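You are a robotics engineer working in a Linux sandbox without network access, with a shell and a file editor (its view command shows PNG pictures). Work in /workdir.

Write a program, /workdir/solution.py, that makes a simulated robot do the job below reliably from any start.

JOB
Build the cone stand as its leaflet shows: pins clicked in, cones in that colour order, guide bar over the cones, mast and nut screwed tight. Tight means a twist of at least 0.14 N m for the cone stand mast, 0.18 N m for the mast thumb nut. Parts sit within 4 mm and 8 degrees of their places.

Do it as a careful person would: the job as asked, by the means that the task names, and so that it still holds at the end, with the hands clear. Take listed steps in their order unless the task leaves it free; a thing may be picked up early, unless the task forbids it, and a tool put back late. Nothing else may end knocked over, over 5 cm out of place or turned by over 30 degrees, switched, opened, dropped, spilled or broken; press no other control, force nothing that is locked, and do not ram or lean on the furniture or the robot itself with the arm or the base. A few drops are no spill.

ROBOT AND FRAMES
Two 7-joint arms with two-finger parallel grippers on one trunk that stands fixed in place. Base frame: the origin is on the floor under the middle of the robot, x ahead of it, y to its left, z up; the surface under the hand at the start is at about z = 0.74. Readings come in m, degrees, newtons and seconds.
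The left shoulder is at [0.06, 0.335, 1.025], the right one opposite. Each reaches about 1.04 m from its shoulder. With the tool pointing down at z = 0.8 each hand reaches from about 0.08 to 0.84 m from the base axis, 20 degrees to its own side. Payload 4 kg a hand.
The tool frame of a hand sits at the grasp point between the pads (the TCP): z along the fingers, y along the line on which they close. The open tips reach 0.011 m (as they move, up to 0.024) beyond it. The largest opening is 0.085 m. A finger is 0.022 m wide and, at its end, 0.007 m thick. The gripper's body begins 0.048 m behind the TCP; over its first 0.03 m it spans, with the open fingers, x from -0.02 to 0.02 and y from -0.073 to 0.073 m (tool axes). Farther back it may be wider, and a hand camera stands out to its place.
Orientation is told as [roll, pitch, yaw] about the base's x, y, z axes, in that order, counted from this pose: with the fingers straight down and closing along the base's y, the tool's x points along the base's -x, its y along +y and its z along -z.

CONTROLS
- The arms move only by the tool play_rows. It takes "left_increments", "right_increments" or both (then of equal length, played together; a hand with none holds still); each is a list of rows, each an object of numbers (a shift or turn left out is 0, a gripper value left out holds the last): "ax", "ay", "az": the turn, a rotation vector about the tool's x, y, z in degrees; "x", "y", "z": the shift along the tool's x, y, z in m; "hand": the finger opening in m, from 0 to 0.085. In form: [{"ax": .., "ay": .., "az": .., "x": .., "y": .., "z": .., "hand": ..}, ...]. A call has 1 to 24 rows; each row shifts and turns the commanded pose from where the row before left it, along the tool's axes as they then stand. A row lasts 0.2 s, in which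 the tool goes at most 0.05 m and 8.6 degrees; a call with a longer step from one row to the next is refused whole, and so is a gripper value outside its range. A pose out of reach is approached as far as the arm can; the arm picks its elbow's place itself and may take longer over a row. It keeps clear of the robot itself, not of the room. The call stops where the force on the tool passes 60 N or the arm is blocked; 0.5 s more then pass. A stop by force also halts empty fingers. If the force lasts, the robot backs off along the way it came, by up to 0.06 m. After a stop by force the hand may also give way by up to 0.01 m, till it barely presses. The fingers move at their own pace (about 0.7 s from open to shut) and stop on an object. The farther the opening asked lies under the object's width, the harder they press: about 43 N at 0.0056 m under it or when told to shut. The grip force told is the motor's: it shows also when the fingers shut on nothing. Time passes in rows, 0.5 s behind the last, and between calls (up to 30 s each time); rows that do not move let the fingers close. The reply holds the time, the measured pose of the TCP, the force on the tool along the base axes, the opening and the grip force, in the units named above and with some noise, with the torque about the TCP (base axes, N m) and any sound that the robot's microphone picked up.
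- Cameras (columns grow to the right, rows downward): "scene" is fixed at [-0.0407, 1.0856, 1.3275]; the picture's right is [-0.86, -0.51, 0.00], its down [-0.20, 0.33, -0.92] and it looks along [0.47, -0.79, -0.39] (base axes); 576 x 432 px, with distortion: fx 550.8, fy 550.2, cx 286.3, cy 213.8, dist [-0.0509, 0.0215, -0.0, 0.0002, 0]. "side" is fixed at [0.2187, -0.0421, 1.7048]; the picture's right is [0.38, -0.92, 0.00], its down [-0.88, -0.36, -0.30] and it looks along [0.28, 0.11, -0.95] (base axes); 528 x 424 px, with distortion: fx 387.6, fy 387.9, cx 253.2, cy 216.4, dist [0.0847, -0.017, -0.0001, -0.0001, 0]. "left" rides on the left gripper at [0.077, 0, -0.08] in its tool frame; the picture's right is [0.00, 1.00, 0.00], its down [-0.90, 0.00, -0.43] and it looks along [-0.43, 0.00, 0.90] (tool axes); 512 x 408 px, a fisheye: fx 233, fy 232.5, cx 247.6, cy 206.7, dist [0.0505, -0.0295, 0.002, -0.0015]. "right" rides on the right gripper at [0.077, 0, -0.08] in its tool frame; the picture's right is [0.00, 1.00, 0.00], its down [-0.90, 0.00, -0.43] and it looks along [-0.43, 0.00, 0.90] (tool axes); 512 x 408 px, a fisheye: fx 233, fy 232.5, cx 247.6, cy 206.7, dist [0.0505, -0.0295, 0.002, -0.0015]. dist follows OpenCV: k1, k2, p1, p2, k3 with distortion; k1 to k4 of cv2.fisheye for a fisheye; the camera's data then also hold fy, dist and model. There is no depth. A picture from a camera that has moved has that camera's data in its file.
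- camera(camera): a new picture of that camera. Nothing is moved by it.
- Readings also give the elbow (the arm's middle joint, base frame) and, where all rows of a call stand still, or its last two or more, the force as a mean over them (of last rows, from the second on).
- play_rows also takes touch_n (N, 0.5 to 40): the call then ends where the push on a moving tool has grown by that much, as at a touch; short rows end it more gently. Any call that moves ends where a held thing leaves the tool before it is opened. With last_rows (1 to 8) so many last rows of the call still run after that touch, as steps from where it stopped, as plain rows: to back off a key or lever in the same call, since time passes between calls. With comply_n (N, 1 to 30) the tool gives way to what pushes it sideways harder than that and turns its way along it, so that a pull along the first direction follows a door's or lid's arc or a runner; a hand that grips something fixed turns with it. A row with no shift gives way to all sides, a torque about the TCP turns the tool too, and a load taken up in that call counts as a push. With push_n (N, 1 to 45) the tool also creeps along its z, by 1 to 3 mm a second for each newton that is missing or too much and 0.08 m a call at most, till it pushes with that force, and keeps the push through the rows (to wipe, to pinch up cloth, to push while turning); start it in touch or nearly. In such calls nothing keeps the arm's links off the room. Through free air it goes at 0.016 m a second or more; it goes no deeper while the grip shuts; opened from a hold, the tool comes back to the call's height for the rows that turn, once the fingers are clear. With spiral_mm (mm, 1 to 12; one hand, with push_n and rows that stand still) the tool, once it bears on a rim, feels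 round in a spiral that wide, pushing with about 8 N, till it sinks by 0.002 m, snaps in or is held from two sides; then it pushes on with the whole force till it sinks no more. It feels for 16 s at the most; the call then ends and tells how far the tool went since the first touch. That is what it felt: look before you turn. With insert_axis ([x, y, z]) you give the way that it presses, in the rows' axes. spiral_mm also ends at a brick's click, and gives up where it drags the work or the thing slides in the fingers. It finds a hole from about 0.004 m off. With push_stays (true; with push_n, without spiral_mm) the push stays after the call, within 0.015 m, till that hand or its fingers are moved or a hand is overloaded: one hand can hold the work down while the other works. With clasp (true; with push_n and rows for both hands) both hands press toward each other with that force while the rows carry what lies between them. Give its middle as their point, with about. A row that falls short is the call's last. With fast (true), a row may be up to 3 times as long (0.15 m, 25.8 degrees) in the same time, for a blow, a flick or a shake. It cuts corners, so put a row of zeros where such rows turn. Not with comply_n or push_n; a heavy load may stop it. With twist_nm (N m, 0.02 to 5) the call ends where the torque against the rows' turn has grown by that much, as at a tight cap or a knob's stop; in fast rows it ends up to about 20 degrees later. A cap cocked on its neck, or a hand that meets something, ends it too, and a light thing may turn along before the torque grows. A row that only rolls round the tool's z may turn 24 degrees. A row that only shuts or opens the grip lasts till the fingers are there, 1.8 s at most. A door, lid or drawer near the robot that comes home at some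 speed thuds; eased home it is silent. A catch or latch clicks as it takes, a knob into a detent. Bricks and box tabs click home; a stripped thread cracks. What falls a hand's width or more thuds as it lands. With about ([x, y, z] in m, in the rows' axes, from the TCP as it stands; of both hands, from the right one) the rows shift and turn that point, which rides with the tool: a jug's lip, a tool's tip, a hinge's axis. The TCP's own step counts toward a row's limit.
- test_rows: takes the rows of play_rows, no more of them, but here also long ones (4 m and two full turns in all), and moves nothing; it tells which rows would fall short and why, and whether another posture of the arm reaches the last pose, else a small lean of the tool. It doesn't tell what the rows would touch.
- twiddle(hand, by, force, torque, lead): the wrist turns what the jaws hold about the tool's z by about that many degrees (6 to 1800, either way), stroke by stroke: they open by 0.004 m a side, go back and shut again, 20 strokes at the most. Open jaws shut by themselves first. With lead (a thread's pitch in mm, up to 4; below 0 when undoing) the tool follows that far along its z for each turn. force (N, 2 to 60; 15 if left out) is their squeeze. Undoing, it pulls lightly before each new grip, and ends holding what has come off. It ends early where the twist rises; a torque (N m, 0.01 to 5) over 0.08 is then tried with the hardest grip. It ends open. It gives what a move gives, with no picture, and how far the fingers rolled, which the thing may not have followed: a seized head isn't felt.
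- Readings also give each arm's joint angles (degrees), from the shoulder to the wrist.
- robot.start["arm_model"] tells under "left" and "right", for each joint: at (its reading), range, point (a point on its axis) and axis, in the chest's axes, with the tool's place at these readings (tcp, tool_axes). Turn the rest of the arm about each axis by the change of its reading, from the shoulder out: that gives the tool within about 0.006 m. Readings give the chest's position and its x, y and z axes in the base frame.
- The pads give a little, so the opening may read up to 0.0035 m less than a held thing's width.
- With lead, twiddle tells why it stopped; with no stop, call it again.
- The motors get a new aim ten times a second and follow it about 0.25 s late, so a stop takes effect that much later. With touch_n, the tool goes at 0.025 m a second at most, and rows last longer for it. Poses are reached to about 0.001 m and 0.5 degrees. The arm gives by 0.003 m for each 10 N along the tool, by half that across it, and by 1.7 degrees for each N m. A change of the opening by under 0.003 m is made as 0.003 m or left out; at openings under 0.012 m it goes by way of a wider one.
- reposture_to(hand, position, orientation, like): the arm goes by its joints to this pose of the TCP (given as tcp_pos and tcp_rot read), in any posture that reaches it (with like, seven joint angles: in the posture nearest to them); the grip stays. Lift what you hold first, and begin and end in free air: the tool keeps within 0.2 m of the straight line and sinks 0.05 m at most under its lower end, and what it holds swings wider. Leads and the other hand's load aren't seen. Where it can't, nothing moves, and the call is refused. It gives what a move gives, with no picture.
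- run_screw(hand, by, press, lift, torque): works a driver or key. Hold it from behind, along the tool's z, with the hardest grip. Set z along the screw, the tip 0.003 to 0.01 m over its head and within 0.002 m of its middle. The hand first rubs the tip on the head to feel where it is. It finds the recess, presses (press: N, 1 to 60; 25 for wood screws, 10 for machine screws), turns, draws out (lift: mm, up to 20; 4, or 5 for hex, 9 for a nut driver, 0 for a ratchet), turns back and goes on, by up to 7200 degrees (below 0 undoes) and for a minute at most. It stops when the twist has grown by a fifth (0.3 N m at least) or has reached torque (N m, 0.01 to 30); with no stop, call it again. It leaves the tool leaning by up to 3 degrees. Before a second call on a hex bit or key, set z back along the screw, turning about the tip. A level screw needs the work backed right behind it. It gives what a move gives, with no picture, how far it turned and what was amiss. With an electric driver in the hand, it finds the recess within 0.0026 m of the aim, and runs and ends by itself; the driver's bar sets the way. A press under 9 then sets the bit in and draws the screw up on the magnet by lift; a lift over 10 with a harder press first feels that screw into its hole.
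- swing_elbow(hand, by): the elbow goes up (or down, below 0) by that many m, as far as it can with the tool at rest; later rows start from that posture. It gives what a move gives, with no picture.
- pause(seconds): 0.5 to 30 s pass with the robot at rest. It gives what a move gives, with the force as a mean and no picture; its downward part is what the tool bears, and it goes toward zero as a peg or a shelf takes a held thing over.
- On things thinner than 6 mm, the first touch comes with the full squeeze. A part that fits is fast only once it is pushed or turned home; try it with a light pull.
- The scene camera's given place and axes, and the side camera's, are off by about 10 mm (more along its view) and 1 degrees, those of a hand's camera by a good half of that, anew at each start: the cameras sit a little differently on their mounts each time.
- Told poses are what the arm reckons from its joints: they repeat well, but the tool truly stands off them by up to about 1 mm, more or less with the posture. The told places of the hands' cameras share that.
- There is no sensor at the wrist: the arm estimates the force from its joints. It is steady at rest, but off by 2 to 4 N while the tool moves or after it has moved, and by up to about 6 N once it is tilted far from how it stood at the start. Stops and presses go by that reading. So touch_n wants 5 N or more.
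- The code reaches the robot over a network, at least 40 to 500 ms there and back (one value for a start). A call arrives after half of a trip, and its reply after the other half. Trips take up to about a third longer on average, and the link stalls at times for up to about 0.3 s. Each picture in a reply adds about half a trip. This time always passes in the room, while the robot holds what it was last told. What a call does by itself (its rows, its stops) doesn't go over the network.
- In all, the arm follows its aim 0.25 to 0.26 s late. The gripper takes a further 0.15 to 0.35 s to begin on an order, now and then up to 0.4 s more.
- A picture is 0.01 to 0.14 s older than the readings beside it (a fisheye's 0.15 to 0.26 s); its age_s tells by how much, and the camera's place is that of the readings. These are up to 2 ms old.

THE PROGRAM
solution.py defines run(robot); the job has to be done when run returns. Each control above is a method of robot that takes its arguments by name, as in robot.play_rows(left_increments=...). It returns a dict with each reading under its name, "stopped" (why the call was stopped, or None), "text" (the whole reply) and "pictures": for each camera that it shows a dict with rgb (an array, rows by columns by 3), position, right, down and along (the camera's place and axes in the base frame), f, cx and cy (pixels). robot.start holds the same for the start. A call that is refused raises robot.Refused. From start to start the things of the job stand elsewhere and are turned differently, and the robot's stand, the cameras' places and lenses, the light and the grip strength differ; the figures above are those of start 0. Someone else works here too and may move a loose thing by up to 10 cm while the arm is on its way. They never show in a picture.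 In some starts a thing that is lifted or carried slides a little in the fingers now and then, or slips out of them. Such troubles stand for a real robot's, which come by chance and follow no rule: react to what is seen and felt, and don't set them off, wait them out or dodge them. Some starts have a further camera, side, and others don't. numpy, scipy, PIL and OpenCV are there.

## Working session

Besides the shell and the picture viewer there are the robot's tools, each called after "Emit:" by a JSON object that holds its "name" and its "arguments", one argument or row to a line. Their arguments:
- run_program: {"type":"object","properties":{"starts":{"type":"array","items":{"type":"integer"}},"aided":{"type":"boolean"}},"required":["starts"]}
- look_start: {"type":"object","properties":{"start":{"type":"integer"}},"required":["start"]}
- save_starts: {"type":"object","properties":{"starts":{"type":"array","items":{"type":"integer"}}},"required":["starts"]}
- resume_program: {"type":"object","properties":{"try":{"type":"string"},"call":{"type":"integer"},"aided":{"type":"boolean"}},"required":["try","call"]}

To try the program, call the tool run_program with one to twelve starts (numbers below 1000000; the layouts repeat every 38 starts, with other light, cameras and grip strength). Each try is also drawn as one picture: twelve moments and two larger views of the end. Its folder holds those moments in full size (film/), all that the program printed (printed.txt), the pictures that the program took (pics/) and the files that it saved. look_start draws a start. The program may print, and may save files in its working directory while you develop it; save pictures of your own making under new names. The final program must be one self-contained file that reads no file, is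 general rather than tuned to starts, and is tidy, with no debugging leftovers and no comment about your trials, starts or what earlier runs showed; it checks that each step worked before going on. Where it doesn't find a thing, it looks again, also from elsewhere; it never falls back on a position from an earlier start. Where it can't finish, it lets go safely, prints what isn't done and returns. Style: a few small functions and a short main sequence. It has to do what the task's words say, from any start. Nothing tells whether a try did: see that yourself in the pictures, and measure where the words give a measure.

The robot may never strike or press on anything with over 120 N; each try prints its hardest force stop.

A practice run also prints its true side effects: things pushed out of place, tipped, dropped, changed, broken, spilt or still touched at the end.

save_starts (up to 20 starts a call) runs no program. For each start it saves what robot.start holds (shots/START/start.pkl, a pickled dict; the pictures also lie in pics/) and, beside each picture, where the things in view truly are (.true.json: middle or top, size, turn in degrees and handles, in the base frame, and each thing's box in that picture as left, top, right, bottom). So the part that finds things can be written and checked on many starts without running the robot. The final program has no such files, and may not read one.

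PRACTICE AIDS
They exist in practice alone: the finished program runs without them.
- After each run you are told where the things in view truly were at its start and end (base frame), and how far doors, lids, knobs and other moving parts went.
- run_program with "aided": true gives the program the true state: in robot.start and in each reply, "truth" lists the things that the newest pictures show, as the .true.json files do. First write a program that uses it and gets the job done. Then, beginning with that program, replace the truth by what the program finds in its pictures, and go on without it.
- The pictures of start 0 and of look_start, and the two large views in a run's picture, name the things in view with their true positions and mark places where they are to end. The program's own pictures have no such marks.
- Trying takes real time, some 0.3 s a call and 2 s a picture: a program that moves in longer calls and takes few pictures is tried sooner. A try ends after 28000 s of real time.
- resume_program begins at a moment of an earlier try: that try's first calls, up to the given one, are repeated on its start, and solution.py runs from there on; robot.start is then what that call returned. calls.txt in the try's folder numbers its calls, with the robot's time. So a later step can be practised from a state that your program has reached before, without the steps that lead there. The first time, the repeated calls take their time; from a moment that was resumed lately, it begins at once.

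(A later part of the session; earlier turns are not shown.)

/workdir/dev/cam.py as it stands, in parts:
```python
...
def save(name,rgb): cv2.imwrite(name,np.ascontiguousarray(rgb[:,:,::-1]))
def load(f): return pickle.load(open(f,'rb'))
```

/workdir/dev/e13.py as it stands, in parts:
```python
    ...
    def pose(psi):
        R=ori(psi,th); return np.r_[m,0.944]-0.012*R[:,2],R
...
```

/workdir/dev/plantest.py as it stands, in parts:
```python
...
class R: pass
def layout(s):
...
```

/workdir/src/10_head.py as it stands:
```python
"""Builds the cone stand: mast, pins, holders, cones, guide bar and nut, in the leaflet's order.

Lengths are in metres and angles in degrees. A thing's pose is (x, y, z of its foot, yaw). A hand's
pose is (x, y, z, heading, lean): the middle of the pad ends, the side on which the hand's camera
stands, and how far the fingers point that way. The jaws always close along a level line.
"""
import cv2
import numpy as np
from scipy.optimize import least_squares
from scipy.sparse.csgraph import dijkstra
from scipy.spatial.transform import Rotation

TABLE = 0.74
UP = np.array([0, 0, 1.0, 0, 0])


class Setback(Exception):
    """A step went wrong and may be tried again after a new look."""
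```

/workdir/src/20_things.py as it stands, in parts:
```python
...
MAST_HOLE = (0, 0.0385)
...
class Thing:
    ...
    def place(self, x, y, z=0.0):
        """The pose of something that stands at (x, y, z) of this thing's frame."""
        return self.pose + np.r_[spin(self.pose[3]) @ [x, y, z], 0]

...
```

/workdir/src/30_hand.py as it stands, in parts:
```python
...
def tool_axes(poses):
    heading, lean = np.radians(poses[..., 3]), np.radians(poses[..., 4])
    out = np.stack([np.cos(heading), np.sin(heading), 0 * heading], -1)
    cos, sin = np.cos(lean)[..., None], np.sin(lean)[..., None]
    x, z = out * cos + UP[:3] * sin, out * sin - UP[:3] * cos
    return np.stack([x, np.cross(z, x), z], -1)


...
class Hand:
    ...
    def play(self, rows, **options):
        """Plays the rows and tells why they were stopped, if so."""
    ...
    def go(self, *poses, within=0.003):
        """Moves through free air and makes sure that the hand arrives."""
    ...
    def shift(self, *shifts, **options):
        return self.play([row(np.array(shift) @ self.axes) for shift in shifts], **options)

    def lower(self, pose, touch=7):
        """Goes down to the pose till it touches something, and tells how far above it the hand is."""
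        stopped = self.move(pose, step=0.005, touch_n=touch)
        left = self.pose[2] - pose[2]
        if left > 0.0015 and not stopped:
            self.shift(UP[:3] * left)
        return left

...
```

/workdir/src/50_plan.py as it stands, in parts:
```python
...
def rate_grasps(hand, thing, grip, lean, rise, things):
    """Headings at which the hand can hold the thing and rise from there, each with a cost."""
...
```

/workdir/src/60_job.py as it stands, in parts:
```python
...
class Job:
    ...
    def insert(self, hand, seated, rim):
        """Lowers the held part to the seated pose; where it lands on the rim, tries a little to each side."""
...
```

View /workdir/tmp/a.png

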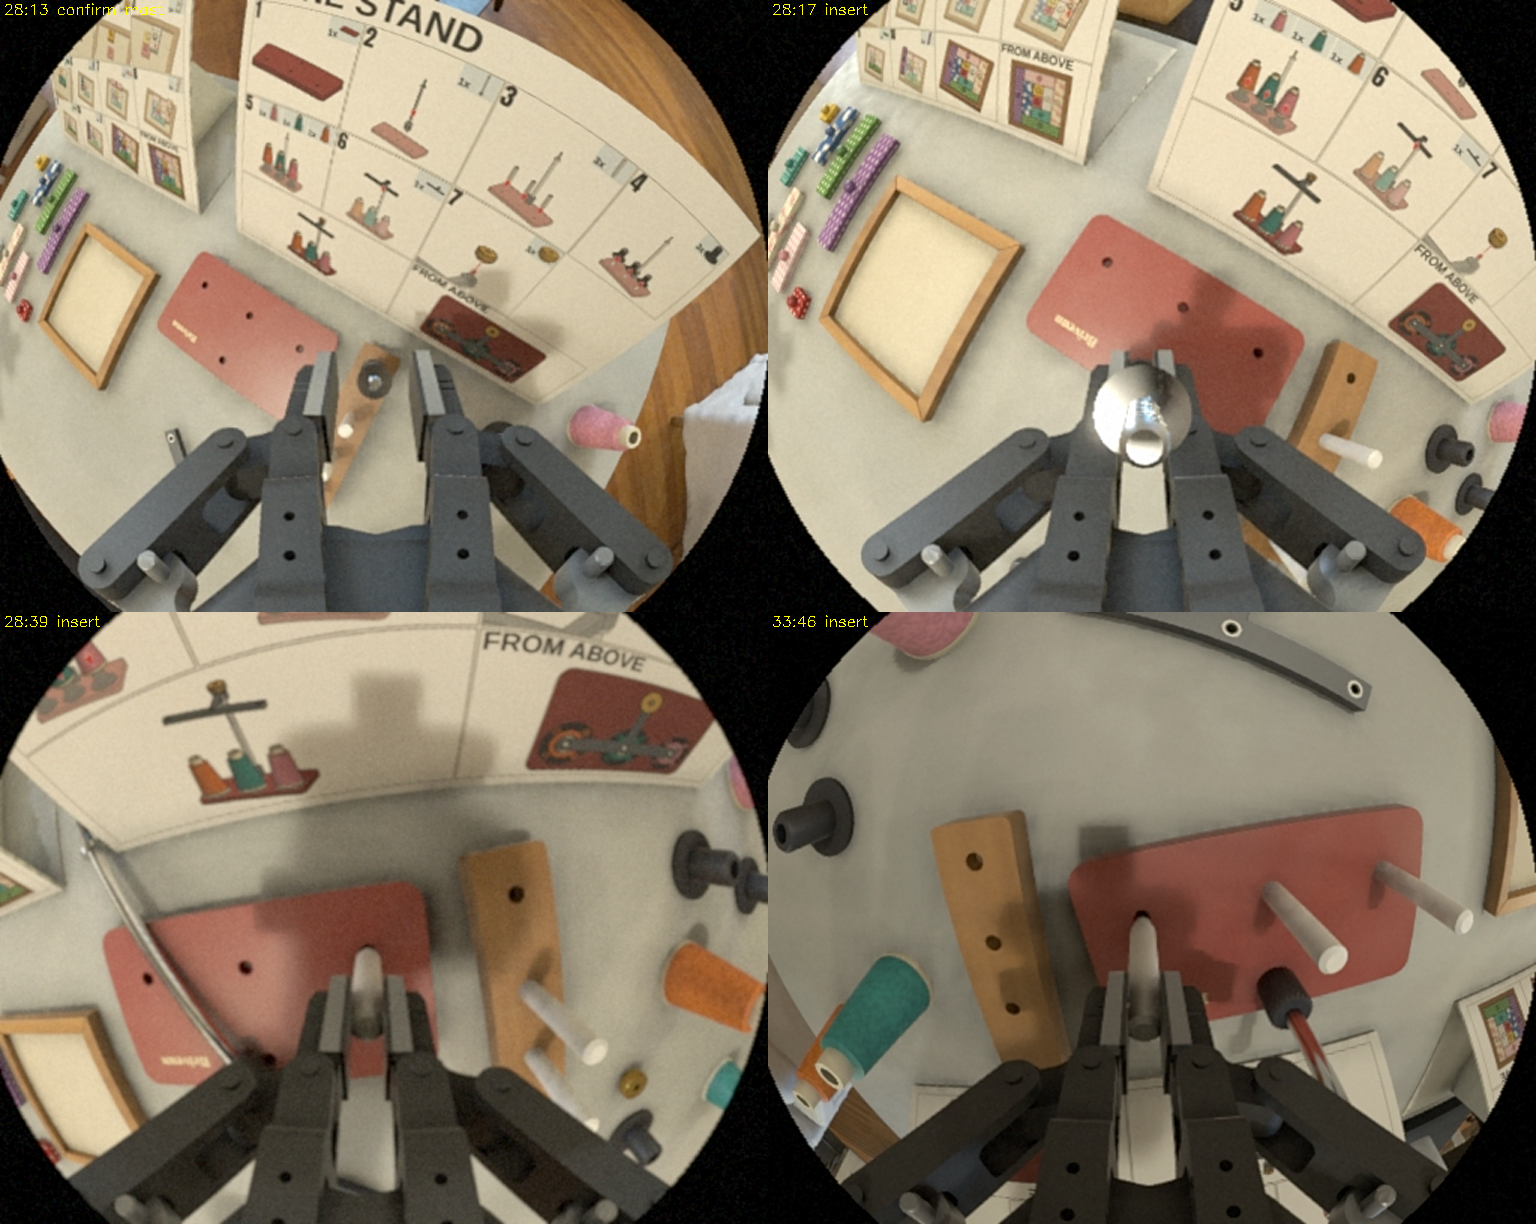

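```bash
cd /workdir; cat > dev/xl.py <<'E'
np.set_printoptions(suppress=True,precision=1,linewidth=200)
def extra(r): return [l for l in r['text'].split('\n') if not l.startswith(('right_','left_','chest','time','left joints','right joints'))]
def inhand(robot,hand,name):
    r=robot.camera(camera=hand.name)
    c=[t for t in r['truth'] if name in t['name'] and 'block' not in t['name']]
    t=min(c,key=lambda t:np.linalg.norm(np.array(t['centre'])-hand.pose[:3]))
    return f"in {((np.array(t['centre'])-hand.pose[:3])@tool_axes(hand.pose*[1,1,1,1,0])*1000)} tilt {t['tilt']} foot {t['foot_top_z'][0]}"
E
cat > dev/x1.py <<'E'
def run(robot):
    h=Hand(robot,'right'); p0=h.pose.copy(); print(p0*1000, inhand(robot,h,'mast'))
    for off in [(0,0),(2,0),(0,2),(-2,-1),(2.5,-2.5)]:
        p=p0+np.r_[np.array(off)/1000,0,0,0]
        h.go(p,within=0.0004)
        left=h.lower(p-UP*0.012); t=h.reply['time']
        print(off,'touch',(h.pose-p0)[:3]*1000,h.force)
        if left>0.005:
            h.play([{}]*2,push_n=8,spiral_mm=4,insert_axis=list(-h.axes[2]))
            print('   spiral',(h.pose-p0)[:3]*1000,h.force,round(h.reply['time']-t),extra(h.reply),inhand(robot,h,'mast'))
        h.shift([0,0,0.006],[0,0,0.006]); h.go(h.pose*(1-UP)+p0*UP)
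        print('   ',inhand(robot,h,'mast'))
E
cat src/10_head.py src/20_things.py src/30_hand.py dev/xl.py dev/x1.py > solution.py
```

```text
(no output)
```

Emit:
{"name": "resume_program", "arguments": {
  "try": "020_start28",
  "call": 50,
  "aided": true
}}

```text
start 28: the program ran to its end; ended at 190 s after 49 calls; force stops 0; side effects: cones mast is still touched; picture: runs/021_start28/film.png
truly, at the start (base frame, m): cone stand base middle [0.731, 0.104, 0.748], turned 88.0 degrees; cone holder middle [0.52, -0.18, 0.762], turned 84.0 degrees; hemming thread cone middle [0.681, -0.206, 0.789], turned 36.0 degrees; cone holder middle [0.766, -0.217, 0.762], turned -93.0 degrees; hemming thread cone middle [0.523, -0.317, 0.789], turned 61.0 degrees; cone holder middle [0.738, -0.313, 0.762], turned -87.0 degrees; hemming thread cone middle [0.834, -0.315, 0.789], turned -132.0 degrees; thread guide bar middle [0.502, 0.088, 0.746], turned 49.0 degrees; cone stand mast middle [0.77, -0.048, 0.869], turned -86.0 degrees; spool pin middle [0.625, -0.057, 0.796], turned -86.0 degrees; spool pin middle [0.67, -0.054, 0.796], turned -86.0 degrees; spool pin middle [0.715, -0.051, 0.796], turned -86.0 degrees; mast thumb nut middle [0.595, -0.158, 0.747], turned -119.0 degrees; pin block middle [0.7, -0.052, 0.753], turned -86.0 degrees; quilt block frame middle [0.645, 0.335, 0.749], turned -90.0 degrees; cone stand leaflet middle [0.925, -0.031, 0.873], turned -91.0 degrees
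truly, at the end (base frame, m): cone stand base middle [0.731, 0.104, 0.748], turned 88.0 degrees; cone holder middle [0.52, -0.18, 0.762], turned 84.0 degrees; hemming thread cone middle [0.681, -0.206, 0.789], turned 36.0 degrees; cone holder middle [0.766, -0.217, 0.762], turned -93.0 degrees; hemming thread cone middle [0.523, -0.317, 0.789], turned 61.0 degrees; cone holder middle [0.738, -0.313, 0.762], turned -87.0 degrees; hemming thread cone middle [0.834, -0.315, 0.789], turned -132.0 degrees; thread guide bar middle [0.502, 0.088, 0.746], turned 49.0 degrees; cone stand mast middle [0.694, 0.105, 0.875], turned -73.0 degrees; spool pin middle [0.625, -0.057, 0.796], turned -86.0 degrees; spool pin middle [0.67, -0.054, 0.796], turned -86.0 degrees; spool pin middle [0.715, -0.051, 0.796], turned -86.0 degrees; mast thumb nut middle [0.595, -0.158, 0.747], turned -119.0 degrees; pin block middle [0.7, -0.052, 0.753], turned -86.0 degrees; cone stand leaflet middle [0.925, -0.031, 0.873], turned -91.0 degrees; quilt block frame middle [0.645, 0.335, 0.749], turned -90.0 degrees
[  692.2   105.1   896.9 30156.9 34700. ] in [ 0.3 -0.8 23.9] tilt 0 foot 0.76
(0, 0) touch [-0.1  0.7 -4. ] [1.6 0.5 0.8]
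   spiral [ 0.3  0.4 -4.7] [-0.9 -0.4  8.2] 17 ['the right tool went since the first touch: [-0.0001, -0.0001, -0.0008]'] in [ 0.3 -1.5 23.2] tilt 1 foot 0.756
    in [-0.1 -1.5 23.6] tilt 1 foot 0.761
(2, 0) touch [ 2.5 -0.5 -4.9] [-1.6  1.5  0.7]
   spiral [ 3.1  0.3 -5.8] [ 1.1 -2.8  7.5] 17 ['the right tool went since the first touch: [0.0002, -0.0001, -0.0009]'] in [-0.9 -1.2 22.2] tilt 2 foot 0.755
    in [-0.8 -0.7 22.1] tilt 2 foot 0.762
(0, 2) touch [ 0.9  2.3 -5.5] [-0.5 -0.8  3.5]
   spiral [-0.2  2.1 -6.3] [ 1.  -4.9  8.1] 17 ['the right tool went since the first touch: [-0.0007, 0.0001, -0.0006]'] in [ 0.4 -0.6 21.7] tilt 2 foot 0.755
    in [-0.7 -0.5 22.2] tilt 2 foot 0.762
(-2, -1) touch [-2.2 -0.8 -6. ] [ 1.5  0.4 -0.1]
   spiral [-1.1 -1.  -6.7] [ 1.7 -2.8  8. ] 17 ['the right tool went since the first touch: [-0.0002, 0.0001, -0.0006]'] in [ 0.3 -0.8 21.2] tilt 0 foot 0.756
    in [-0.1 -1.4 21.6] tilt 1 foot 0.763
(2.5, -2.5) touch [ 2.6 -1.8 -6.7] [ 0.  -3.3  1.9]
   spiral [  1.5  -0.6 -11.7] [ 0.2 -1.4  2.6] 9 ['the right tool went since the first touch: [-0.001, 0.0019, -0.0052]', 'stopped in row 2 (right hand): it sank and bears again, or is held from two sides; the commanded pose is now the measured one'] in [-0.3 -0.7 21.3] tilt 0 foot 0.751
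    in [-0.1 -0.4 20.9] tilt 0 foot 0.762
```

```bash
cd /workdir; cat > dev/x1.py <<'E'
def run(robot):
    h=Hand(robot,'right'); p0=h.pose.copy(); print(p0*1000, inhand(robot,h,'mast'))
    for off,pre in [((0,0),2),((2,0),2),((0,2),3),((-2,-1),3),((1.5,-2),1.2)]:
        p=p0+np.r_[np.array(off)/1000,0,0,0]
        h.go(p,within=0.0004)
        left=h.lower(p-UP*0.012); t=h.reply['time']; zc=h.pose[2]
        print(off,pre,'touch',(h.pose-p0)[:3]*1000,h.force)
        if left>0.005:
            h.shift([0,0,0.002]); h.go(p*(1-UP)+UP*(zc+0.002)+[-0.004,-0.003,0,0,0],within=0.0004)
            h.shift([0,0,-0.002-pre/1000],[0,0,0]); out=[]
            for i in range(13):
                s=(-1)**i
                h.shift(*[[0.001*s,0,0]]*8,[0,0.0005,0])
                out.append(f"{(h.pose[1]-p0[1])*1000:.1f}:{(h.pose[2]-zc)*1000:.1f}({h.force[0]:.0f},{h.force[1]:.0f},{h.force[2]:.0f})")
            print('   ',*out)
            left=h.lower(h.pose*(1-UP)+UP*(zc-0.009))
            print('   end',(h.pose-p0)[:3]*1000,h.force,round(h.reply['time']-t),inhand(robot,h,'mast'))
        h.shift([0,0,0.006],[0,0,0.006]); h.go(h.pose*(1-UP)+p0*UP)
E
cat src/10_head.py src/20_things.py src/30_hand.py dev/xl.py dev/x1.py > solution.py
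```

```text
(no output)
```

Emit:
{"name": "resume_program", "arguments": {
  "try": "020_start28",
  "call": 50,
  "aided": true
}}

```text
start 28: the program ran to its end; ended at 225 s after 96 calls; force stops 0; side effects: cones mast is still touched; picture: runs/022_start28/film.png
truly, at the start (base frame, m): cone stand base middle [0.731, 0.104, 0.748], turned 88.0 degrees; cone holder middle [0.52, -0.18, 0.762], turned 84.0 degrees; hemming thread cone middle [0.681, -0.206, 0.789], turned 36.0 degrees; cone holder middle [0.766, -0.217, 0.762], turned -93.0 degrees; hemming thread cone middle [0.523, -0.317, 0.789], turned 61.0 degrees; cone holder middle [0.738, -0.313, 0.762], turned -87.0 degrees; hemming thread cone middle [0.834, -0.315, 0.789], turned -132.0 degrees; thread guide bar middle [0.502, 0.088, 0.746], turned 49.0 degrees; cone stand mast middle [0.77, -0.048, 0.869], turned -86.0 degrees; spool pin middle [0.625, -0.057, 0.796], turned -86.0 degrees; spool pin middle [0.67, -0.054, 0.796], turned -86.0 degrees; spool pin middle [0.715, -0.051, 0.796], turned -86.0 degrees; mast thumb nut middle [0.595, -0.158, 0.747], turned -119.0 degrees; pin block middle [0.7, -0.052, 0.753], turned -86.0 degrees; quilt block frame middle [0.645, 0.335, 0.749], turned -90.0 degrees; cone stand leaflet middle [0.925, -0.031, 0.873], turned -91.0 degrees
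truly, at the end (base frame, m): cone stand base middle [0.731, 0.104, 0.748], turned 88.0 degrees; cone holder middle [0.52, -0.18, 0.762], turned 84.0 degrees; hemming thread cone middle [0.681, -0.206, 0.789], turned 36.0 degrees; cone holder middle [0.766, -0.217, 0.762], turned -93.0 degrees; hemming thread cone middle [0.523, -0.317, 0.789], turned 61.0 degrees; cone holder middle [0.738, -0.313, 0.762], turned -87.0 degrees; hemming thread cone middle [0.834, -0.315, 0.789], turned -132.0 degrees; thread guide bar middle [0.502, 0.088, 0.746], turned 49.0 degrees; cone stand mast middle [0.69, 0.103, 0.873], turned -87.0 degrees; spool pin middle [0.625, -0.057, 0.796], turned -86.0 degrees; spool pin middle [0.67, -0.054, 0.796], turned -86.0 degrees; spool pin middle [0.715, -0.051, 0.796], turned -86.0 degrees; mast thumb nut middle [0.595, -0.158, 0.747], turned -119.0 degrees; pin block middle [0.7, -0.052, 0.753], turned -86.0 degrees; cone stand leaflet middle [0.925, -0.031, 0.873], turned -91.0 degrees; quilt block frame middle [0.645, 0.335, 0.749], turned -90.0 degrees
[  692.2   105.1   896.9 30156.9 34700. ] in [ 0.3 -0.8 23.9] tilt 0 foot 0.76
(0, 0) 2 touch [ 0.4  1.  -4. ] [ 0.5 -0.6  0.8]
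    -1.8:-0.0(-2,-2,3) -2.9:-0.0(4,0,2) -2.0:-0.2(-2,0,5) -2.5:-0.1(3,0,3) -0.6:-0.1(-3,-2,4) -1.8:-0.0(2,-0,3) 0.0:-0.4(-3,-2,5) -1.1:-0.2(3,-1,4) 0.6:-0.1(-1,-2,5) -0.4:-0.1(4,-2,3) 1.6:-0.1(-2,-2,4) 0.9:-0.1(2,-1,4) 2.3:-0.3(-2,-1,4)
   end [ 3.8  3.2 -4.6] [ 1.2 -1.1  3.2] 38 in [-0.5 -1.1 23.3] tilt 6 foot 0.755
(2, 0) 2 touch [ 3.1  0.5 -4.7] [-0.7 -1.   2.7]
    -2.4:-0.7(-3,-1,4) -3.1:-0.4(2,-1,5) -1.9:-1.2(-4,-2,4) -1.4:-0.9(1,-4,2) -1.2:-1.2(-2,-4,1) -0.8:-1.2(2,-2,-1) 0.1:-1.3(-1,-2,0) 0.7:-1.5(1,-2,-1) 0.2:-1.4(-2,-1,2) 1.1:-1.1(-0,0,-0) 1.9:-1.4(-0,0,0) 2.0:-0.7(-1,1,-1) 2.8:-1.1(-3,-1,-1)
   end [ 6.2  3.2 -6.3] [-2.1 -1.6  1.2] 37 in [-2.3 -0.9 23.6] tilt 12 foot 0.753
(0, 2) 3 touch [-0.6  1.9 -6. ] [ 0.1 -0.6 -0.5]
    -0.7:-3.9(-5,-2,-1) -0.3:-2.3(-0,-2,-0) 0.9:-2.1(-4,-1,-0) 0.7:-3.1(1,0,-0) 1.2:-2.3(-2,-1,-2) 1.6:-2.0(2,-1,-1) 2.5:-1.6(-2,-1,1) 2.6:-2.7(-1,-2,-1) 3.3:-3.5(-3,-3,-1) 3.6:-2.5(2,-1,-0) 3.7:-2.6(-0,-1,-1) 4.8:-2.1(2,-1,-1) 5.0:-2.7(-1,-2,-2)
   end [  2.9   5.4 -14.6] [-2.  -2.   0.8] 41 in [-2.9 -1.1 23.3] tilt 14 foot 0.745
(-2, -1) 3 touch [ -1.7  -1.5 -12.7] [-0.7 -1.  -2.2]
(1.5, -2) 1.2 touch [  0.9  -2.  -12.5] [ 0.6 -0.6  1.5]
```

```bash
cd /workdir; cat > dev/x1.py <<'E'
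def run(robot):
    h=Hand(robot,'right'); p0=h.pose.copy(); print(p0*1000, inhand(robot,h,'mast'))
    h.go(p0+[-0.0028,-0.0028,0,0,0],within=0.0004)
    h.lower(h.pose-UP*0.012); zc=h.pose[2]
    h.shift([0,0,-0.0035],[0,0,0]); last=np.array([-4,-4]); res=[]
    for j in range(-4,5):
        out=[]
        for i in range(-4,5)[::(-1)**(j%2)]:
            d=(np.array([i,j])-last)*0.0007; last=np.array([i,j])
            h.shift([0,0,0.007],[0,0,0],[*d,0],[0,0,0],[0,0,-0.0035],[0,0,-0.0035],[0,0,0])
            out.append((i,f"{(h.pose[2]-zc)*1000:5.1f}")); res.append([i,j,*((h.pose-p0)[:2]*1000),(h.pose[2]-zc)*1000,*h.force])
        print(*[o[1] for o in sorted(out)],h.force,inhand(robot,h,'mast'))
    np.save('res.npy',res); res=np.array(res); print('sd',(res[:,2:4]-res[:,:2]*.7).std(0),(res[:,2:4]-res[:,:2]*.7).mean(0),h.reply['time'])
E
cat src/10_head.py src/20_things.py src/30_hand.py dev/xl.py dev/x1.py > solution.py
```

```text
(no output)
```

Emit:
{"name": "resume_program", "arguments": {
  "try": "020_start28",
  "call": 50,
  "aided": true
}}

```text
start 28: the program ran to its end; ended at 246 s after 97 calls; force stops 0; side effects: cones mast is still touched; picture: runs/023_start28/film.png
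truly, at the start (base frame, m): cone stand base middle [0.731, 0.104, 0.748], turned 88.0 degrees; cone holder middle [0.52, -0.18, 0.762], turned 84.0 degrees; hemming thread cone middle [0.681, -0.206, 0.789], turned 36.0 degrees; cone holder middle [0.766, -0.217, 0.762], turned -93.0 degrees; hemming thread cone middle [0.523, -0.317, 0.789], turned 61.0 degrees; cone holder middle [0.738, -0.313, 0.762], turned -87.0 degrees; hemming thread cone middle [0.834, -0.315, 0.789], turned -132.0 degrees; thread guide bar middle [0.502, 0.088, 0.746], turned 49.0 degrees; cone stand mast middle [0.77, -0.048, 0.869], turned -86.0 degrees; spool pin middle [0.625, -0.057, 0.796], turned -86.0 degrees; spool pin middle [0.67, -0.054, 0.796], turned -86.0 degrees; spool pin middle [0.715, -0.051, 0.796], turned -86.0 degrees; mast thumb nut middle [0.595, -0.158, 0.747], turned -119.0 degrees; pin block middle [0.7, -0.052, 0.753], turned -86.0 degrees; quilt block frame middle [0.645, 0.335, 0.749], turned -90.0 degrees; cone stand leaflet middle [0.925, -0.031, 0.873], turned -91.0 degrees
truly, at the end (base frame, m): cone stand base middle [0.731, 0.104, 0.748], turned 88.0 degrees; cone holder middle [0.52, -0.18, 0.762], turned 84.0 degrees; hemming thread cone middle [0.681, -0.206, 0.789], turned 36.0 degrees; cone holder middle [0.766, -0.217, 0.762], turned -93.0 degrees; hemming thread cone middle [0.523, -0.317, 0.789], turned 61.0 degrees; cone holder middle [0.738, -0.313, 0.762], turned -87.0 degrees; hemming thread cone middle [0.834, -0.315, 0.789], turned -132.0 degrees; thread guide bar middle [0.502, 0.088, 0.746], turned 49.0 degrees; cone stand mast middle [0.697, 0.11, 0.867], turned -87.0 degrees; spool pin middle [0.625, -0.057, 0.796], turned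 -86.0 degrees; spool pin middle [0.67, -0.054, 0.796], turned -86.0 degrees; spool pin middle [0.715, -0.051, 0.796], turned -86.0 degrees; mast thumb nut middle [0.595, -0.158, 0.747], turned -119.0 degrees; pin block middle [0.7, -0.052, 0.753], turned -86.0 degrees; cone stand leaflet middle [0.925, -0.031, 0.873], turned -91.0 degrees; quilt block frame middle [0.645, 0.335, 0.749], turned -90.0 degrees
[  692.2   105.1   896.9 30156.9 34700. ] in [ 0.3 -0.8 23.9] tilt 0 foot 0.76
 -0.2  -0.2  -0.2  -0.4  -0.4  -0.3  -0.5  -0.6  -0.6 [-0.8 -2.5  4.8] in [-0.3 -1.5 23.4] tilt 2 foot 0.756
 -0.6  -0.8  -0.7  -0.7  -0.5  -0.4  -0.4  -0.6  -0.4 [-0.4 -3.   2.6] in [-0.5 -0.9 23.4] tilt 2 foot 0.755
 -0.7  -0.7  -1.1  -1.0  -0.9  -1.0  -1.4  -1.4  -1.0 [-0.8 -1.6  4.1] in [-0.3 -0.3 23.1] tilt 3 foot 0.755
 -1.6  -1.5  -1.5  -1.5  -1.5  -1.4  -1.2  -1.5  -1.4 [-1.  -1.2  5.1] in [-0.6 -0.2 22.5] tilt 4 foot 0.755
 -1.8  -1.6  -1.6  -1.7  -1.8  -1.9  -2.0  -1.9  -2.1 [-2.1 -2.1  5.5] in [-0.7 -0.7 22. ] tilt 5 foot 0.755
 -2.9  -2.8  -2.5  -2.4  -2.5  -2.4  -2.1  -2.1  -2.2 [-0.1 -1.6  4.3] in [-1.2 -1.  21.2] tilt 6 foot 0.754
 -2.9  -2.8  -3.0  -2.9  -3.0  -3.1  -3.5  -3.4  -3.5 [-0.9 -2.1  5. ] in [-1.5 -0.9 21.6] tilt 9 foot 0.754
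 -4.1  -4.4  -4.2  -4.0  -4.0  -3.8  -3.7  -3.4  -3.7 [-0.5 -2.1  5.5] in [-1.8 -0.9 21. ] tilt 10 foot 0.754
 -4.3  -4.4  -4.4  -4.6  -4.7  -4.8  -4.9  -5.0  -5.2 [ 0.7 -0.7  4.8] in [-2.1 -0.4 20.9] tilt 11 foot 0.753
sd [1.2 0.7] [1.7 1.6] 246.2
```

```bash
cd /workdir; grep camera runs/020_start20/calls.txt | sed -n '18p;31p'; grep camera runs/020_start33/calls.txt | sed -n '18p;33p;47p'; cat > dev/x1.py <<'E'
def run(robot):
    h=Hand(robot,'left'); p0=h.pose.copy(); print(p0*1000, inhand(robot,h,'mast'))
    ax=tool_axes(p0*[1,1,1,1,0])
    for k,offs in ((1,(0,.5,-.5,1,-1,1.5,-1.5,2,-2,0,0)),(0,(0,.7,-.7,0,1.4,-1.4,0))):
        for o in offs:
            p=p0+np.r_[ax[:,k]*o/1000,0,0]
            h.go(p,within=0.0003); pre=(h.pose-p0)[:3]@ax*1000
            h.shift([0,0,-0.004],[0,0,-0.003],[0,0,0])
            print(k,o,pre[:2],(h.pose-p0)[:3]@ax*1000,h.force@ax,end=' ')
            h.shift([0,0,0.007]); print()
        print(inhand(robot,h,'mast'))
E
cat src/10_head.py src/20_things.py src/30_hand.py dev/xl.py dev/x1.py > solution.py
```

```text
50 69.7 s camera
163 274.0 s camera
50 68.9 s camera
158 244.1 s camera
230 310.1 s camera
```

Emit:
{"name": "resume_program", "arguments": {
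  "try": "020_start20",
  "call": 49,
  "aided": true
}}

```text
start 20: the program ran to its end; ended at 167 s after 109 calls; force stops 0; side effects: cones mast is still touched; picture: runs/024_start20/film.png
truly, at the start (base frame, m): cone stand base middle [0.759, 0.283, 0.748], turned -94.0 degrees; cone holder middle [0.518, 0.076, 0.762], turned 9.0 degrees; hemming thread cone middle [0.392, -0.015, 0.789], turned -105.0 degrees; cone holder middle [0.722, -0.011, 0.762], turned 110.0 degrees; hemming thread cone middle [0.594, 0.02, 0.789], turned -177.0 degrees; cone holder middle [0.578, -0.078, 0.762], turned -93.0 degrees; hemming thread cone middle [0.692, -0.131, 0.789], turned 81.0 degrees; thread guide bar middle [0.629, 0.314, 0.746], turned -96.0 degrees; cone stand mast middle [0.728, 0.11, 0.869], turned -89.0 degrees; spool pin middle [0.583, 0.108, 0.796], turned -89.0 degrees; spool pin middle [0.628, 0.109, 0.796], turned -89.0 degrees; spool pin middle [0.673, 0.109, 0.796], turned -89.0 degrees; mast thumb nut middle [0.528, 0.258, 0.747], turned 32.0 degrees; pin block middle [0.658, 0.109, 0.753], turned -89.0 degrees
truly, at the end (base frame, m): cone stand base middle [0.76, 0.283, 0.748], turned -94.0 degrees; cone holder middle [0.518, 0.076, 0.762], turned 9.0 degrees; hemming thread cone middle [0.392, -0.015, 0.789], turned -105.0 degrees; cone holder middle [0.722, -0.011, 0.762], turned 110.0 degrees; hemming thread cone middle [0.594, 0.02, 0.789], turned -177.0 degrees; cone holder middle [0.578, -0.078, 0.762], turned -93.0 degrees; hemming thread cone middle [0.692, -0.131, 0.789], turned 81.0 degrees; thread guide bar middle [0.629, 0.314, 0.746], turned -96.0 degrees; cone stand mast middle [0.794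, 0.281, 0.874], turned -86.0 degrees; spool pin middle [0.583, 0.109, 0.796], turned -89.0 degrees; spool pin middle [0.628, 0.109, 0.796], turned -89.0 degrees; spool pin middle [0.673, 0.11, 0.796], turned -89.0 degrees; mast thumb nut middle [0.528, 0.258, 0.747], turned 32.0 degrees; cone stand leaflet middle [0.952, 0.163, 0.873], turned -92.0 degrees; pin block middle [0.658, 0.11, 0.753], turned -89.0 degrees; quilt block frame middle [0.695, 0.535, 0.749], turned -90.0 degrees
[  797.5   280.    897.4 -9957.5 35100. ] in [-0.7 -0.9 25.4] tilt 0 foot 0.759
1 0 [0.1 0.1] [0.9 0.1 3.1] [-1.3  1.1 -3.2] 
1 0.5 [0.3 0.2] [-0.6  0.8  8.1] [-1.5  0.1  2.8] 
1 -0.5 [-0.4  0.2] [-0.3  0.5  8.1] [-1.8  1.9  4. ] 
1 1 [0.5 1.1] [0.8 1.1 3.6] [ 0.8  1.  -3. ] 
1 -1 [-0.8 -1.6] [-0.2 -1.5  3.4] [ 1.  -0.3 -2.1] 
1 1.5 [0.5 0.8] [-0.6  0.6  8.2] [ 1.8 -2.5  2.6] 
1 -1.5 [-0.4 -0.9] [ 0.1 -1.1  3.5] [-0.6  0.8 -3.2] 
1 2 [-0.1  2.2] [-0.2  0.8  8.5] [ 0.5 -0.6  3.3] 
1 -2 [-0.6 -1.6] [-0.1 -1.5  3.5] [-0.4  1.  -1.5] 
1 0 [-0.7 -0. ] [-0.3  0.6  8.3] [1.5 0.6 2.4] 
1 0 [ 0.3 -0.1] [-0.1  0.6  8.5] [3.1 0.4 1.5] 
in [-0.9 -0.4 32.5] tilt 1 foot 0.756
0 0 [-0.2  0.3] [0.2 0.2 4.5] [ 0.6 -0.1 -2.6] 
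0 0.7 [-0.1  0.4] [0.7 0.3 4.6] [-0.6 -0.2 -3.9] 
0 -0.7 [-1.   0.2] [-0.2  0.4  4.8] [ 0.3  1.3 -0.1] 
0 0 [-0.1 -0.7] [-0.1 -0.6  4.8] [ 0.6 -0.4 -1.6] 
0 1.4 [ 1.2 -0. ] [ 1.7 -0.2  4.9] [ 0.1 -0.4 -1.6] 
0 -1.4 [-1.3  0.3] [-0.8 -0.   5. ] [-0.3  0.9 -2.7] 
0 0 [0.6 0.8] [0.4 0.5 5. ] [-0.9  0.3 -0.6] 
in [-2.9 -0.8 23.2] tilt 4 foot 0.76
```

```bash
cd /workdir; cat dev/plantest.py; cat truth.py | head -30
```

```text
import sys,time,pickle; sys.path.insert(0,'/workdir')
from solution import *
from truth import truth
class R: pass
def layout(s):
    T=[Thing(k if k!='cone' else 'teal',p) for k,p in (true_pose(t) for t in truth(s) if t['name'] in NAMES)]
    for t,c in zip([t for t in T if t.kind=='teal'],COLOURS): t.kind=c
    m=[t for t in T if t.kind=='mast'][0]
    if not any(t.kind=='block' for t in T):
        b=Thing('block',m.pose*[1,1,0,1]+[0,0,.74,90]); b.pose=b.place(-0.07,0); T.append(b)
    if not any(t.kind=='leaflet' for t in T):
        base=[t for t in T if t.kind=='base'][0]
        x=max(m.pose[0]+0.025,max(base.place(a*.1,b*.055)[0] for a in(-1,1) for b in(-1,1)))+0.02
        T.append(Thing('leaflet',[x,m.pose[1]+0.05,.74,0]))
    return T
for s in map(int,sys.argv[1:]):
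    r=R(); r.start=pickle.load(open(f'/workdir/shots/{s}/start.pkl','rb'))
    hands=[Hand(r,'left'),Hand(r,'right')]
    for h in hands: h.setbacks=0
    T=layout(s); base=[t for t in T if t.kind=='base'][0]; out=[]; t0=time.time()
    seq=[('mast',MAST_HOLE,.011,.005)]+[('pin',h,.01,.006) for h in PIN_HOLES]+[('holder',h,.016,.07) for h in PIN_HOLES]+[(c,h,.02,.066) for c,h in zip(COLOURS,PIN_HOLES)]+[('bar',MAST_HOLE,.206,.026),('nut',MAST_HOLE,.224,.008)]
    for k,h,z,rim in seq:
        c=[t for t in T if t.kind==k and not t.fitted]
        if not c: out.append(k+'?'); continue
        th=min(c,key=lambda t:np.linalg.norm(t.pose[:2]-base.pose[:2]*[0.6,1]))
        p=plan_transfer(hands,th,base.place(*h,z),rim+0.012,T)
        if p[0]==np.inf: out.append(k[:3]+':INF')
        else:
            _,hand,grip,lean,take,put=p; tag=''
            pose=grasp_pose(th,grip,take,lean); hand.pose=pose+UP*0.04; hand.opening=grip[3]; b=th.balls(); hand.load=np.c_[(b[:,:3]-pose[:3])@tool_axes(pose),b[:,3]]
            try: n=len(route(hand,grasp_pose(Thing(k,base.place(*h,z)),grip,put,lean)+UP*(rim+.012),[t for t in T if t is not th]))
            except Setback: n='X'
            out.append(f'{k[:3]}:{hand.name[0]}{lean}/{p[0]:.0f}/{n}')
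        th.pose=base.place(*h,z); th.fitted=True
        if k in('mast','nut'):
            j=Job.__new__(Job); j.hands=hands; j.scene=R(); j.scene.things=T
            try: hand,lean,a,b=j.plan_strokes(th,COLLAR if k=='mast' else GRIPS['nut'][0]); out.append(f'[{lean}:{a-b:.0f}]')
            except Setback: out.append('[NO]')
    print(s,' '.join(out),f'{time.time()-t0:.0f}s',flush=True)
import json,glob,os
def truth(s):
    out=[]
    for f in sorted(glob.glob(f'/workdir/shots/{s}/pics/*.true.json')):
        for t in json.load(open(f))['things']:
            if not any(o['name']==t['name'] and o['centre']==t['centre'] for o in out): out.append(t)
    return out
```

```bash
cd /workdir; cat src/10_head.py src/20_things.py src/30_hand.py src/40_truth.py src/50_plan.py src/60_job.py > solution.py
sed -n '1,/^for s in map/p' dev/plantest.py | sed '$d' > dev/lay.py
cat > dev/p2.py <<'E'
import sys; sys.path.insert(0,'/workdir/dev')
from lay import *
for s in range(38):
    r=R(); r.start=pickle.load(open(f'/workdir/shots/{s}/start.pkl','rb'))
    hands=[Hand(r,'left'),Hand(r,'right')]
    T=layout(s); base=[t for t in T if t.kind=='base'][0]; th=[t for t in T if t.kind=='mast'][0]; others=[t for t in T if t is not th]
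    out=[]
    for low,w,lean in ((0.016,.026,-30),(0.040,.01,-30),(0.040,.01,-38),(0.055,.01,-30),(0.07,.01,-30),(0.04,.01,55)):
        grip=(0,0,low,w,None); best=(np.inf,)
        for hand in hands:
            a,ca=rate_grasps(hand,th,grip,lean,0.03,others); b,cb=rate_grasps(hand,Thing('mast',base.place(*MAST_HOLE,.011)),grip,lean,.02,others)
            if len(a) and len(b):
                c=ca[:,None]+cb+abs(a[:,None]-b)/200; i,j=np.unravel_index(c.argmin(),c.shape)
                if c.min()<best[0]: best=c.min(),hand.name[0],a[i],b[j]
        out.append('      -        ' if len(best)==1 else '%4.1f %s%4.0f %4.0f'%best)
    print('%2d'%s,th.pose[:2].round(2),base.pose[:2].round(2),' |'.join(out))
E
python dev/p2.py
```

```text
 0 [0.73 0.08] [0.64 0.24]       -         | 1.8 l  80   80 | 2.7 l  90   90 | 0.3 l  80   80 | 0.3 l  80   80 | 1.8 l -90  -90
 1 [0.68 0.  ] [0.65 0.17]  7.1 l  70   70 | 0.2 l  70   70 | 0.2 l  70   70 | 0.2 l  70   70 | 0.2 l  70   70 | 0.1 l-100 -100
 2 [0.73 0.12] [0.71 0.3 ]       -         | 3.3 l-180 -100 | 3.5 l  80  100 | 0.4 l  80   90 | 0.3 l  80   90 | 0.4 r  90   60
 3 [ 0.71 -0.05] [0.6  0.14]       -         | 2.4 r -80  -80 | 3.1 l  90   80 | 0.5 r -80  -80 | 0.4 r -80  -80 | 1.8 l -90  -90
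 4 [0.72 0.11] [0.67 0.3 ]  8.9 l  80   90 | 2.3 l  80   80 | 1.5 l  80   90 | 0.2 l  80   80 | 0.2 l  80   80 | 0.9 r  90   80
 5 [ 0.68 -0.01] [0.63 0.17]  7.1 l  70   70 | 0.4 l  70   70 | 0.8 l  80   80 | 0.3 l  70   70 | 0.3 l  70   70 | 0.1 l-100 -100
 6 [ 0.75 -0.03] [0.7  0.13]       -         | 2.1 l-170 -120 | 2.3 l  90   80 | 0.9 l-170 -120 | 0.6 l 100   80 | 0.4 l -90  -90
 7 [ 0.65 -0.02] [0.59 0.17]  7.1 l  70   70 | 0.4 l  70   70 | 0.8 l  80   80 | 0.3 l  70   70 | 0.2 l  70   70 | 0.1 r 100  100
 8 [0.68 0.11] [0.64 0.3 ]       -         | 2.2 l  80   90 | 3.6 l  90  100 | 0.3 l  80   80 | 0.2 l  80   80 | 1.8 r  90   80
 9 [0.72 0.06] [0.59 0.23]       -         | 1.8 l  80   80 | 3.0 l  90   90 | 0.3 l  80   80 | 0.3 l  80   80 | 1.7 r  90   90
10 [0.62 0.01] [0.64 0.19]  7.5 l  70  110 | 0.5 l  60  100 | 0.5 l  70  100 | 0.4 l  80   80 | 0.2 l-110 -110 | 0.2 r 100   70
11 [0.75 0.05] [0.73 0.22]       -         | 2.3 l-170 -110 | 2.6 l  90  100 | 0.4 l  90   90 | 0.5 l  90  100 | 0.7 l -90  -80
12 [0.7  0.08] [0.6  0.27]       -         | 1.9 l  80   80 | 3.3 l  90   90 | 0.3 l  80   80 | 0.2 l  80   80 | 1.7 r  90   90
13 [0.7  0.08] [0.66 0.24]  7.0 l  70   70 | 0.2 l  70   70 | 0.2 l  70   80 | 0.2 l  70   70 | 0.2 l  70   70 | 0.2 l-100 -100
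14 [0.72 0.02] [0.73 0.24]  8.7 l  80  110 | 2.4 l  80  100 | 1.4 l  80  100 | 0.5 l  90   90 | 0.5 l  90  100 | 0.2 l-100  -70
15 [ 0.81 -0.1 ] [0.71 0.13]       -         | 2.2 r 170  150 | 7.2 r 160  150 | 1.0 r 170  150 | 0.8 r 150  160 | 3.3 r  80   80
16 [ 0.67 -0.02] [0.59 0.12]       -         | 1.8 l  80   80 | 2.9 l  90   80 | 0.4 l  80   80 | 0.4 l  80   80 | 1.8 l -90  -90
17 [0.73 0.04] [0.72 0.21]  7.6 l  80  110 | 2.0 l  80  100 | 1.1 l  80  100 | 0.5 l  90   90 | 0.4 l  90   90 | 0.2 l-100  -70
18 [ 0.72 -0.04] [0.68 0.13]  7.7 r -80 -100 | 2.2 r -80 -100 | 1.2 r -80  -90 | 0.6 l  90   80 | 0.5 l  90   80 | 1.1 r  90   90
19 [ 0.69 -0.07] [0.65 0.12]  7.4 l  80  100 | 1.1 r -70  -90 | 1.6 l  80  100 | 0.4 l  80   80 | 0.5 l  90   80 | 0.8 l -90  -70
20 [0.73 0.11] [0.76 0.28]  7.9 l  80  130 | 2.0 l  80  110 | 1.2 l  80  110 | 0.5 l  80  110 | 0.4 l-120 -120 | 0.2 l-100  -70
21 [ 0.69 -0.04] [0.63 0.15]  7.4 l  80   80 | 1.0 r -70  -90 | 0.4 r -70  -80 | 0.3 l  80   80 | 0.3 l  80   80 | 0.1 r 100  100
22 [ 0.7  -0.01] [0.64 0.19]  7.6 r -80 -100 | 1.4 r -80 -100 | 0.9 r -80  -90 | 0.4 l  80   80 | 0.3 l  80   80 | 0.9 l-100 -100
23 [ 0.66 -0.04] [0.67 0.13]  7.3 l  70   90 | 0.5 r -70  -90 | 0.5 r -70  -90 | 0.3 l  70   70 | 0.3 l  70   70 | 0.2 r 100   80
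24 [ 0.73 -0.1 ] [0.68 0.11]       -         | 1.5 r -80  -70 | 1.9 r -90  -70 | 0.4 r -80  -70 | 0.4 r -80  -70 | 1.4 r  90   90
25 [0.66 0.08] [0.7  0.28]  7.0 l  60   60 | 0.1 l  60   60 | 0.1 l  60   60 | 0.1 l  60   60 | 0.1 l  60   60 | 0.2 l-110 -100
26 [0.64 0.1 ] [0.64 0.24]  8.2 l  80  150 | 0.6 l  70  110 | 0.6 l  80  110 | 0.5 l  70  100 | 0.2 l-100 -100 | 0.2 l -90  -60
27 [ 0.72 -0.11] [0.7  0.06]  8.8 r -80 -100 | 2.4 l-180 -130 | 3.2 l  90   90 | 0.6 r -80 -100 | 0.6 r -80 -100 | 0.5 r 100   80
28 [ 0.77 -0.05] [0.73 0.1 ]       -         | 2.1 l-170 -120 | 5.3 l 100   80 | 0.9 l-170 -120 | 0.7 r-100  -90 | 2.1 r  90   90
29 [0.72 0.04] [0.67 0.21]  9.1 l  80   80 | 1.4 l  80   80 | 2.5 l  80   80 | 0.3 l  80   80 | 0.3 l  80   80 | 0.9 l -90  -90
30 [ 0.74 -0.04] [0.65 0.14]       -         | 1.9 l-170 -120 | 2.1 l  90   90 | 0.9 l-170 -120 | 0.6 r -90  -90 | 1.8 l -90  -90
31 [0.66 0.01] [0.62 0.18]  7.0 l  60   60 | 0.2 l  60   60 | 0.2 l  70   70 | 0.2 l  60   60 | 0.2 l  60   60 | 0.1 r 100  100
32 [ 0.63 -0.07] [0.67 0.08]  7.3 l  70   90 | 0.5 l  70   80 | 0.5 l  70   90 | 0.3 l  70   70 | 0.4 l  70   80 | 0.1 l -90  -80
33 [0.47 0.12] [ 0.54 -0.04]  9.6 l  90   60 | 1.3 r -10  -10 | 1.9 l  90   40 | 0.1 l   0   10 | 0.1 l  10   10 | 2.8 l-100 -100
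34 [ 0.73 -0.07] [0.66 0.1 ]  9.0 l  90   80 | 2.2 l-170 -120 | 1.4 l  90   80 | 0.6 r -80  -90 | 0.5 r -80  -90 | 1.2 l -80  -80
35 [0.74 0.03] [0.69 0.2 ]       -         | 2.0 l-170 -110 | 2.1 l  90   90 | 0.4 l  90   90 | 0.4 l  90   90 | 0.4 l -90  -90
36 [0.74 0.05] [0.72 0.21]       -         | 2.6 l-180 -110 | 3.3 l  90   90 | 0.5 l  90   90 | 0.4 l  90   90 | 1.3 r  90   80
37 [0.68 0.  ] [0.71 0.21]  7.6 l  70   70 | 0.8 r -70 -100 | 0.6 r -70  -90 | 0.2 l  70   70 | 0.2 l  70   70 | 0.2 l-110 -110
```

```bash
cd /workdir; python - <<'E'
import re,glob,numpy as np
for f in sorted(glob.glob('runs/020_*/log.txt')):
    g=None; n=0
    for l in open(f):
        m=re.search(r'v(\d+) (gripped|lifted|confirm|insert) ?(\w*): hand \[(.*?)\] tilt (\d+) yaw (\d+) w (\S+)',l)
        if m:
            v=np.array([*map(float,m[4].split()),float(m[5]),float(m[6])])
            if m[2]=='gripped': g=v; k=m[3]; n+=1; last=v
            else:
                d=v-last; d[4]=(d[4]+180)%360-180
                if abs(d[:3]).max()>2.2 or abs(d[3])>1 or abs(d[4])>3: print(f[9:16],m[1],k,m[2],d.round(1),m[7])
                last=v
        elif 'SETBACK' in l or 'MOVED' in l: print(f[9:16],l.strip()[:150])
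    print(f[9:16],n,'grips')
E
grep -A4 -E "peck 0 1[0-9]\." runs/020_*/log.txt | grep fitted | cut -c1-260
```

```text
start11 [848] SETBACK no hand can bring the teal
start11 [853] SETBACK no hand can bring the teal
start11 [860] SETBACK no hand can bring the teal
start11 [867] SETBACK no hand can bring the teal
start11 8 grips
start15 16 mast confirm [ 1.  -0.5  1.9  0.  -4. ] 0.0096
start15 [564] SETBACK the left hand finds no clear way
start15 [589] SETBACK the left hand finds no clear way
start15 [616] SETBACK the left hand finds no clear way
start15 [628] MOVED pin [  0.715  -0.091   0.756 -94.   ] [  0.752  -0.019   0.738 132.   ] hand [  0.7154  -0.0904   0.8846 -20.0148  25.2001] target pin
start15 [628] SETBACK pin lies
start15 5 grips
start20 29 pin confirm [-0.3  1.2  0.5  0.  22. ] 0.012
start20 50 holder confirm [-0.3 -0.5  0.1  1.   4. ] 0.0256
start20 71 orange confirm [-1.5  1.2 -0.2  1.   6. ] 0.0216
start20 [478] MOVED teal [   0.594    0.02     0.74  -177.   ] [   0.579   -0.036    0.74  -177.   ] hand [  0.5944   0.0203   0.859  -49.8518  15.0001] targe
start20 [478] SETBACK something was moved
start20 12 grips
start28 [836] SETBACK the left hand was held up on its way (None)
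start28 [868] SETBACK the left hand was held up on its way (None)
start28 [878] SETBACK the left hand was held up on its way (None)
start28 [887] SETBACK the left hand was held up on its way (None)
start28 [896] SETBACK the left hand was held up on its way (None)
start28 15 grips
start33 12 grips
start5/ 108 nut confirm [ 0.8 -0.6 -0.2  0.  -5. ] 0.0248
start5/ 12 grips
runs/020_start11/log.txt-[751] v62 fitted holder base(0.729,0.221,0.74 y-82 t0) holder(0.695,0.284,0.754 y56 t16) mast(0.762,0.114,0.732 y-5 t97) pin(0.744,0.306,0.756 y-71 t90) pin(0.807,0.084,0.74 y33 t90)
runs/020_start11/log.txt-[812] v76 fitted holder base(0.729,0.221,0.74 y-82 t0) holder(0.695,0.284,0.754 y56 t16) holder(0.717,0.149,0.756 y-7 t0) mast(0.764,0.115,0.729 y10 t97) pin(0.744,0.306,0.756 y-71 t90) pin(0.807,0.084,0.74 y33 t90)
runs/020_start11/log.txt-[848] v83 fitted orange base(0.729,0.221,0.74 y-82 t0) holder(0.696,0.29,0.753 y55 t16) cone(0.686,0.29,0.758 y71 t16) mast(0.764,0.115,0.729 y10 t97) pin(0.748,0.307,0.756 y-72 t90) pin(0.807,0.084,0.74 y33 t90)
runs/020_start28/log.txt-[674] v83 fitted holder base(0.731,0.104,0.74 y88 t0) holder(0.755,0.174,0.768 y-89 t2) mast(0.768,0.156,0.739 y97 t95) pin(0.755,0.174,0.746 y-87 t1)
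runs/020_start28/log.txt-[810] v108 fitted pink base(0.731,0.104,0.74 y88 t0) holder(0.755,0.173,0.768 y-89 t1) cone(0.754,0.173,0.773 y-133 t1) mast(0.768,0.156,0.739 y97 t95) pin(0.756,0.173,0.746 y-87 t0)
runs/020_start33/log.txt-[482] v68 fitted holder base(0.543,-0.044,0.74 y92 t0) holder(0.564,0.038,0.752 y127 t19) pin(0.581,0.018,0.754 y80 t90)
runs/020_start5/log.txt-[547] v61 fitted holder base(0.63,0.173,0.74 y119 t0) holder(0.684,0.122,0.768 y100 t2) mast(0.679,0.095,0.739 y-139 t95) pin(0.684,0.122,0.746 y-92 t0)
runs/020_start5/log.txt-[659] v82 fitted orange base(0.63,0.173,0.74 y119 t0) holder(0.684,0.122,0.768 y100 t2) cone(0.684,0.122,0.773 y-170 t2) mast(0.679,0.095,0.739 y-136 t95) pin(0.684,0.122,0.746 y-92 t1)
```

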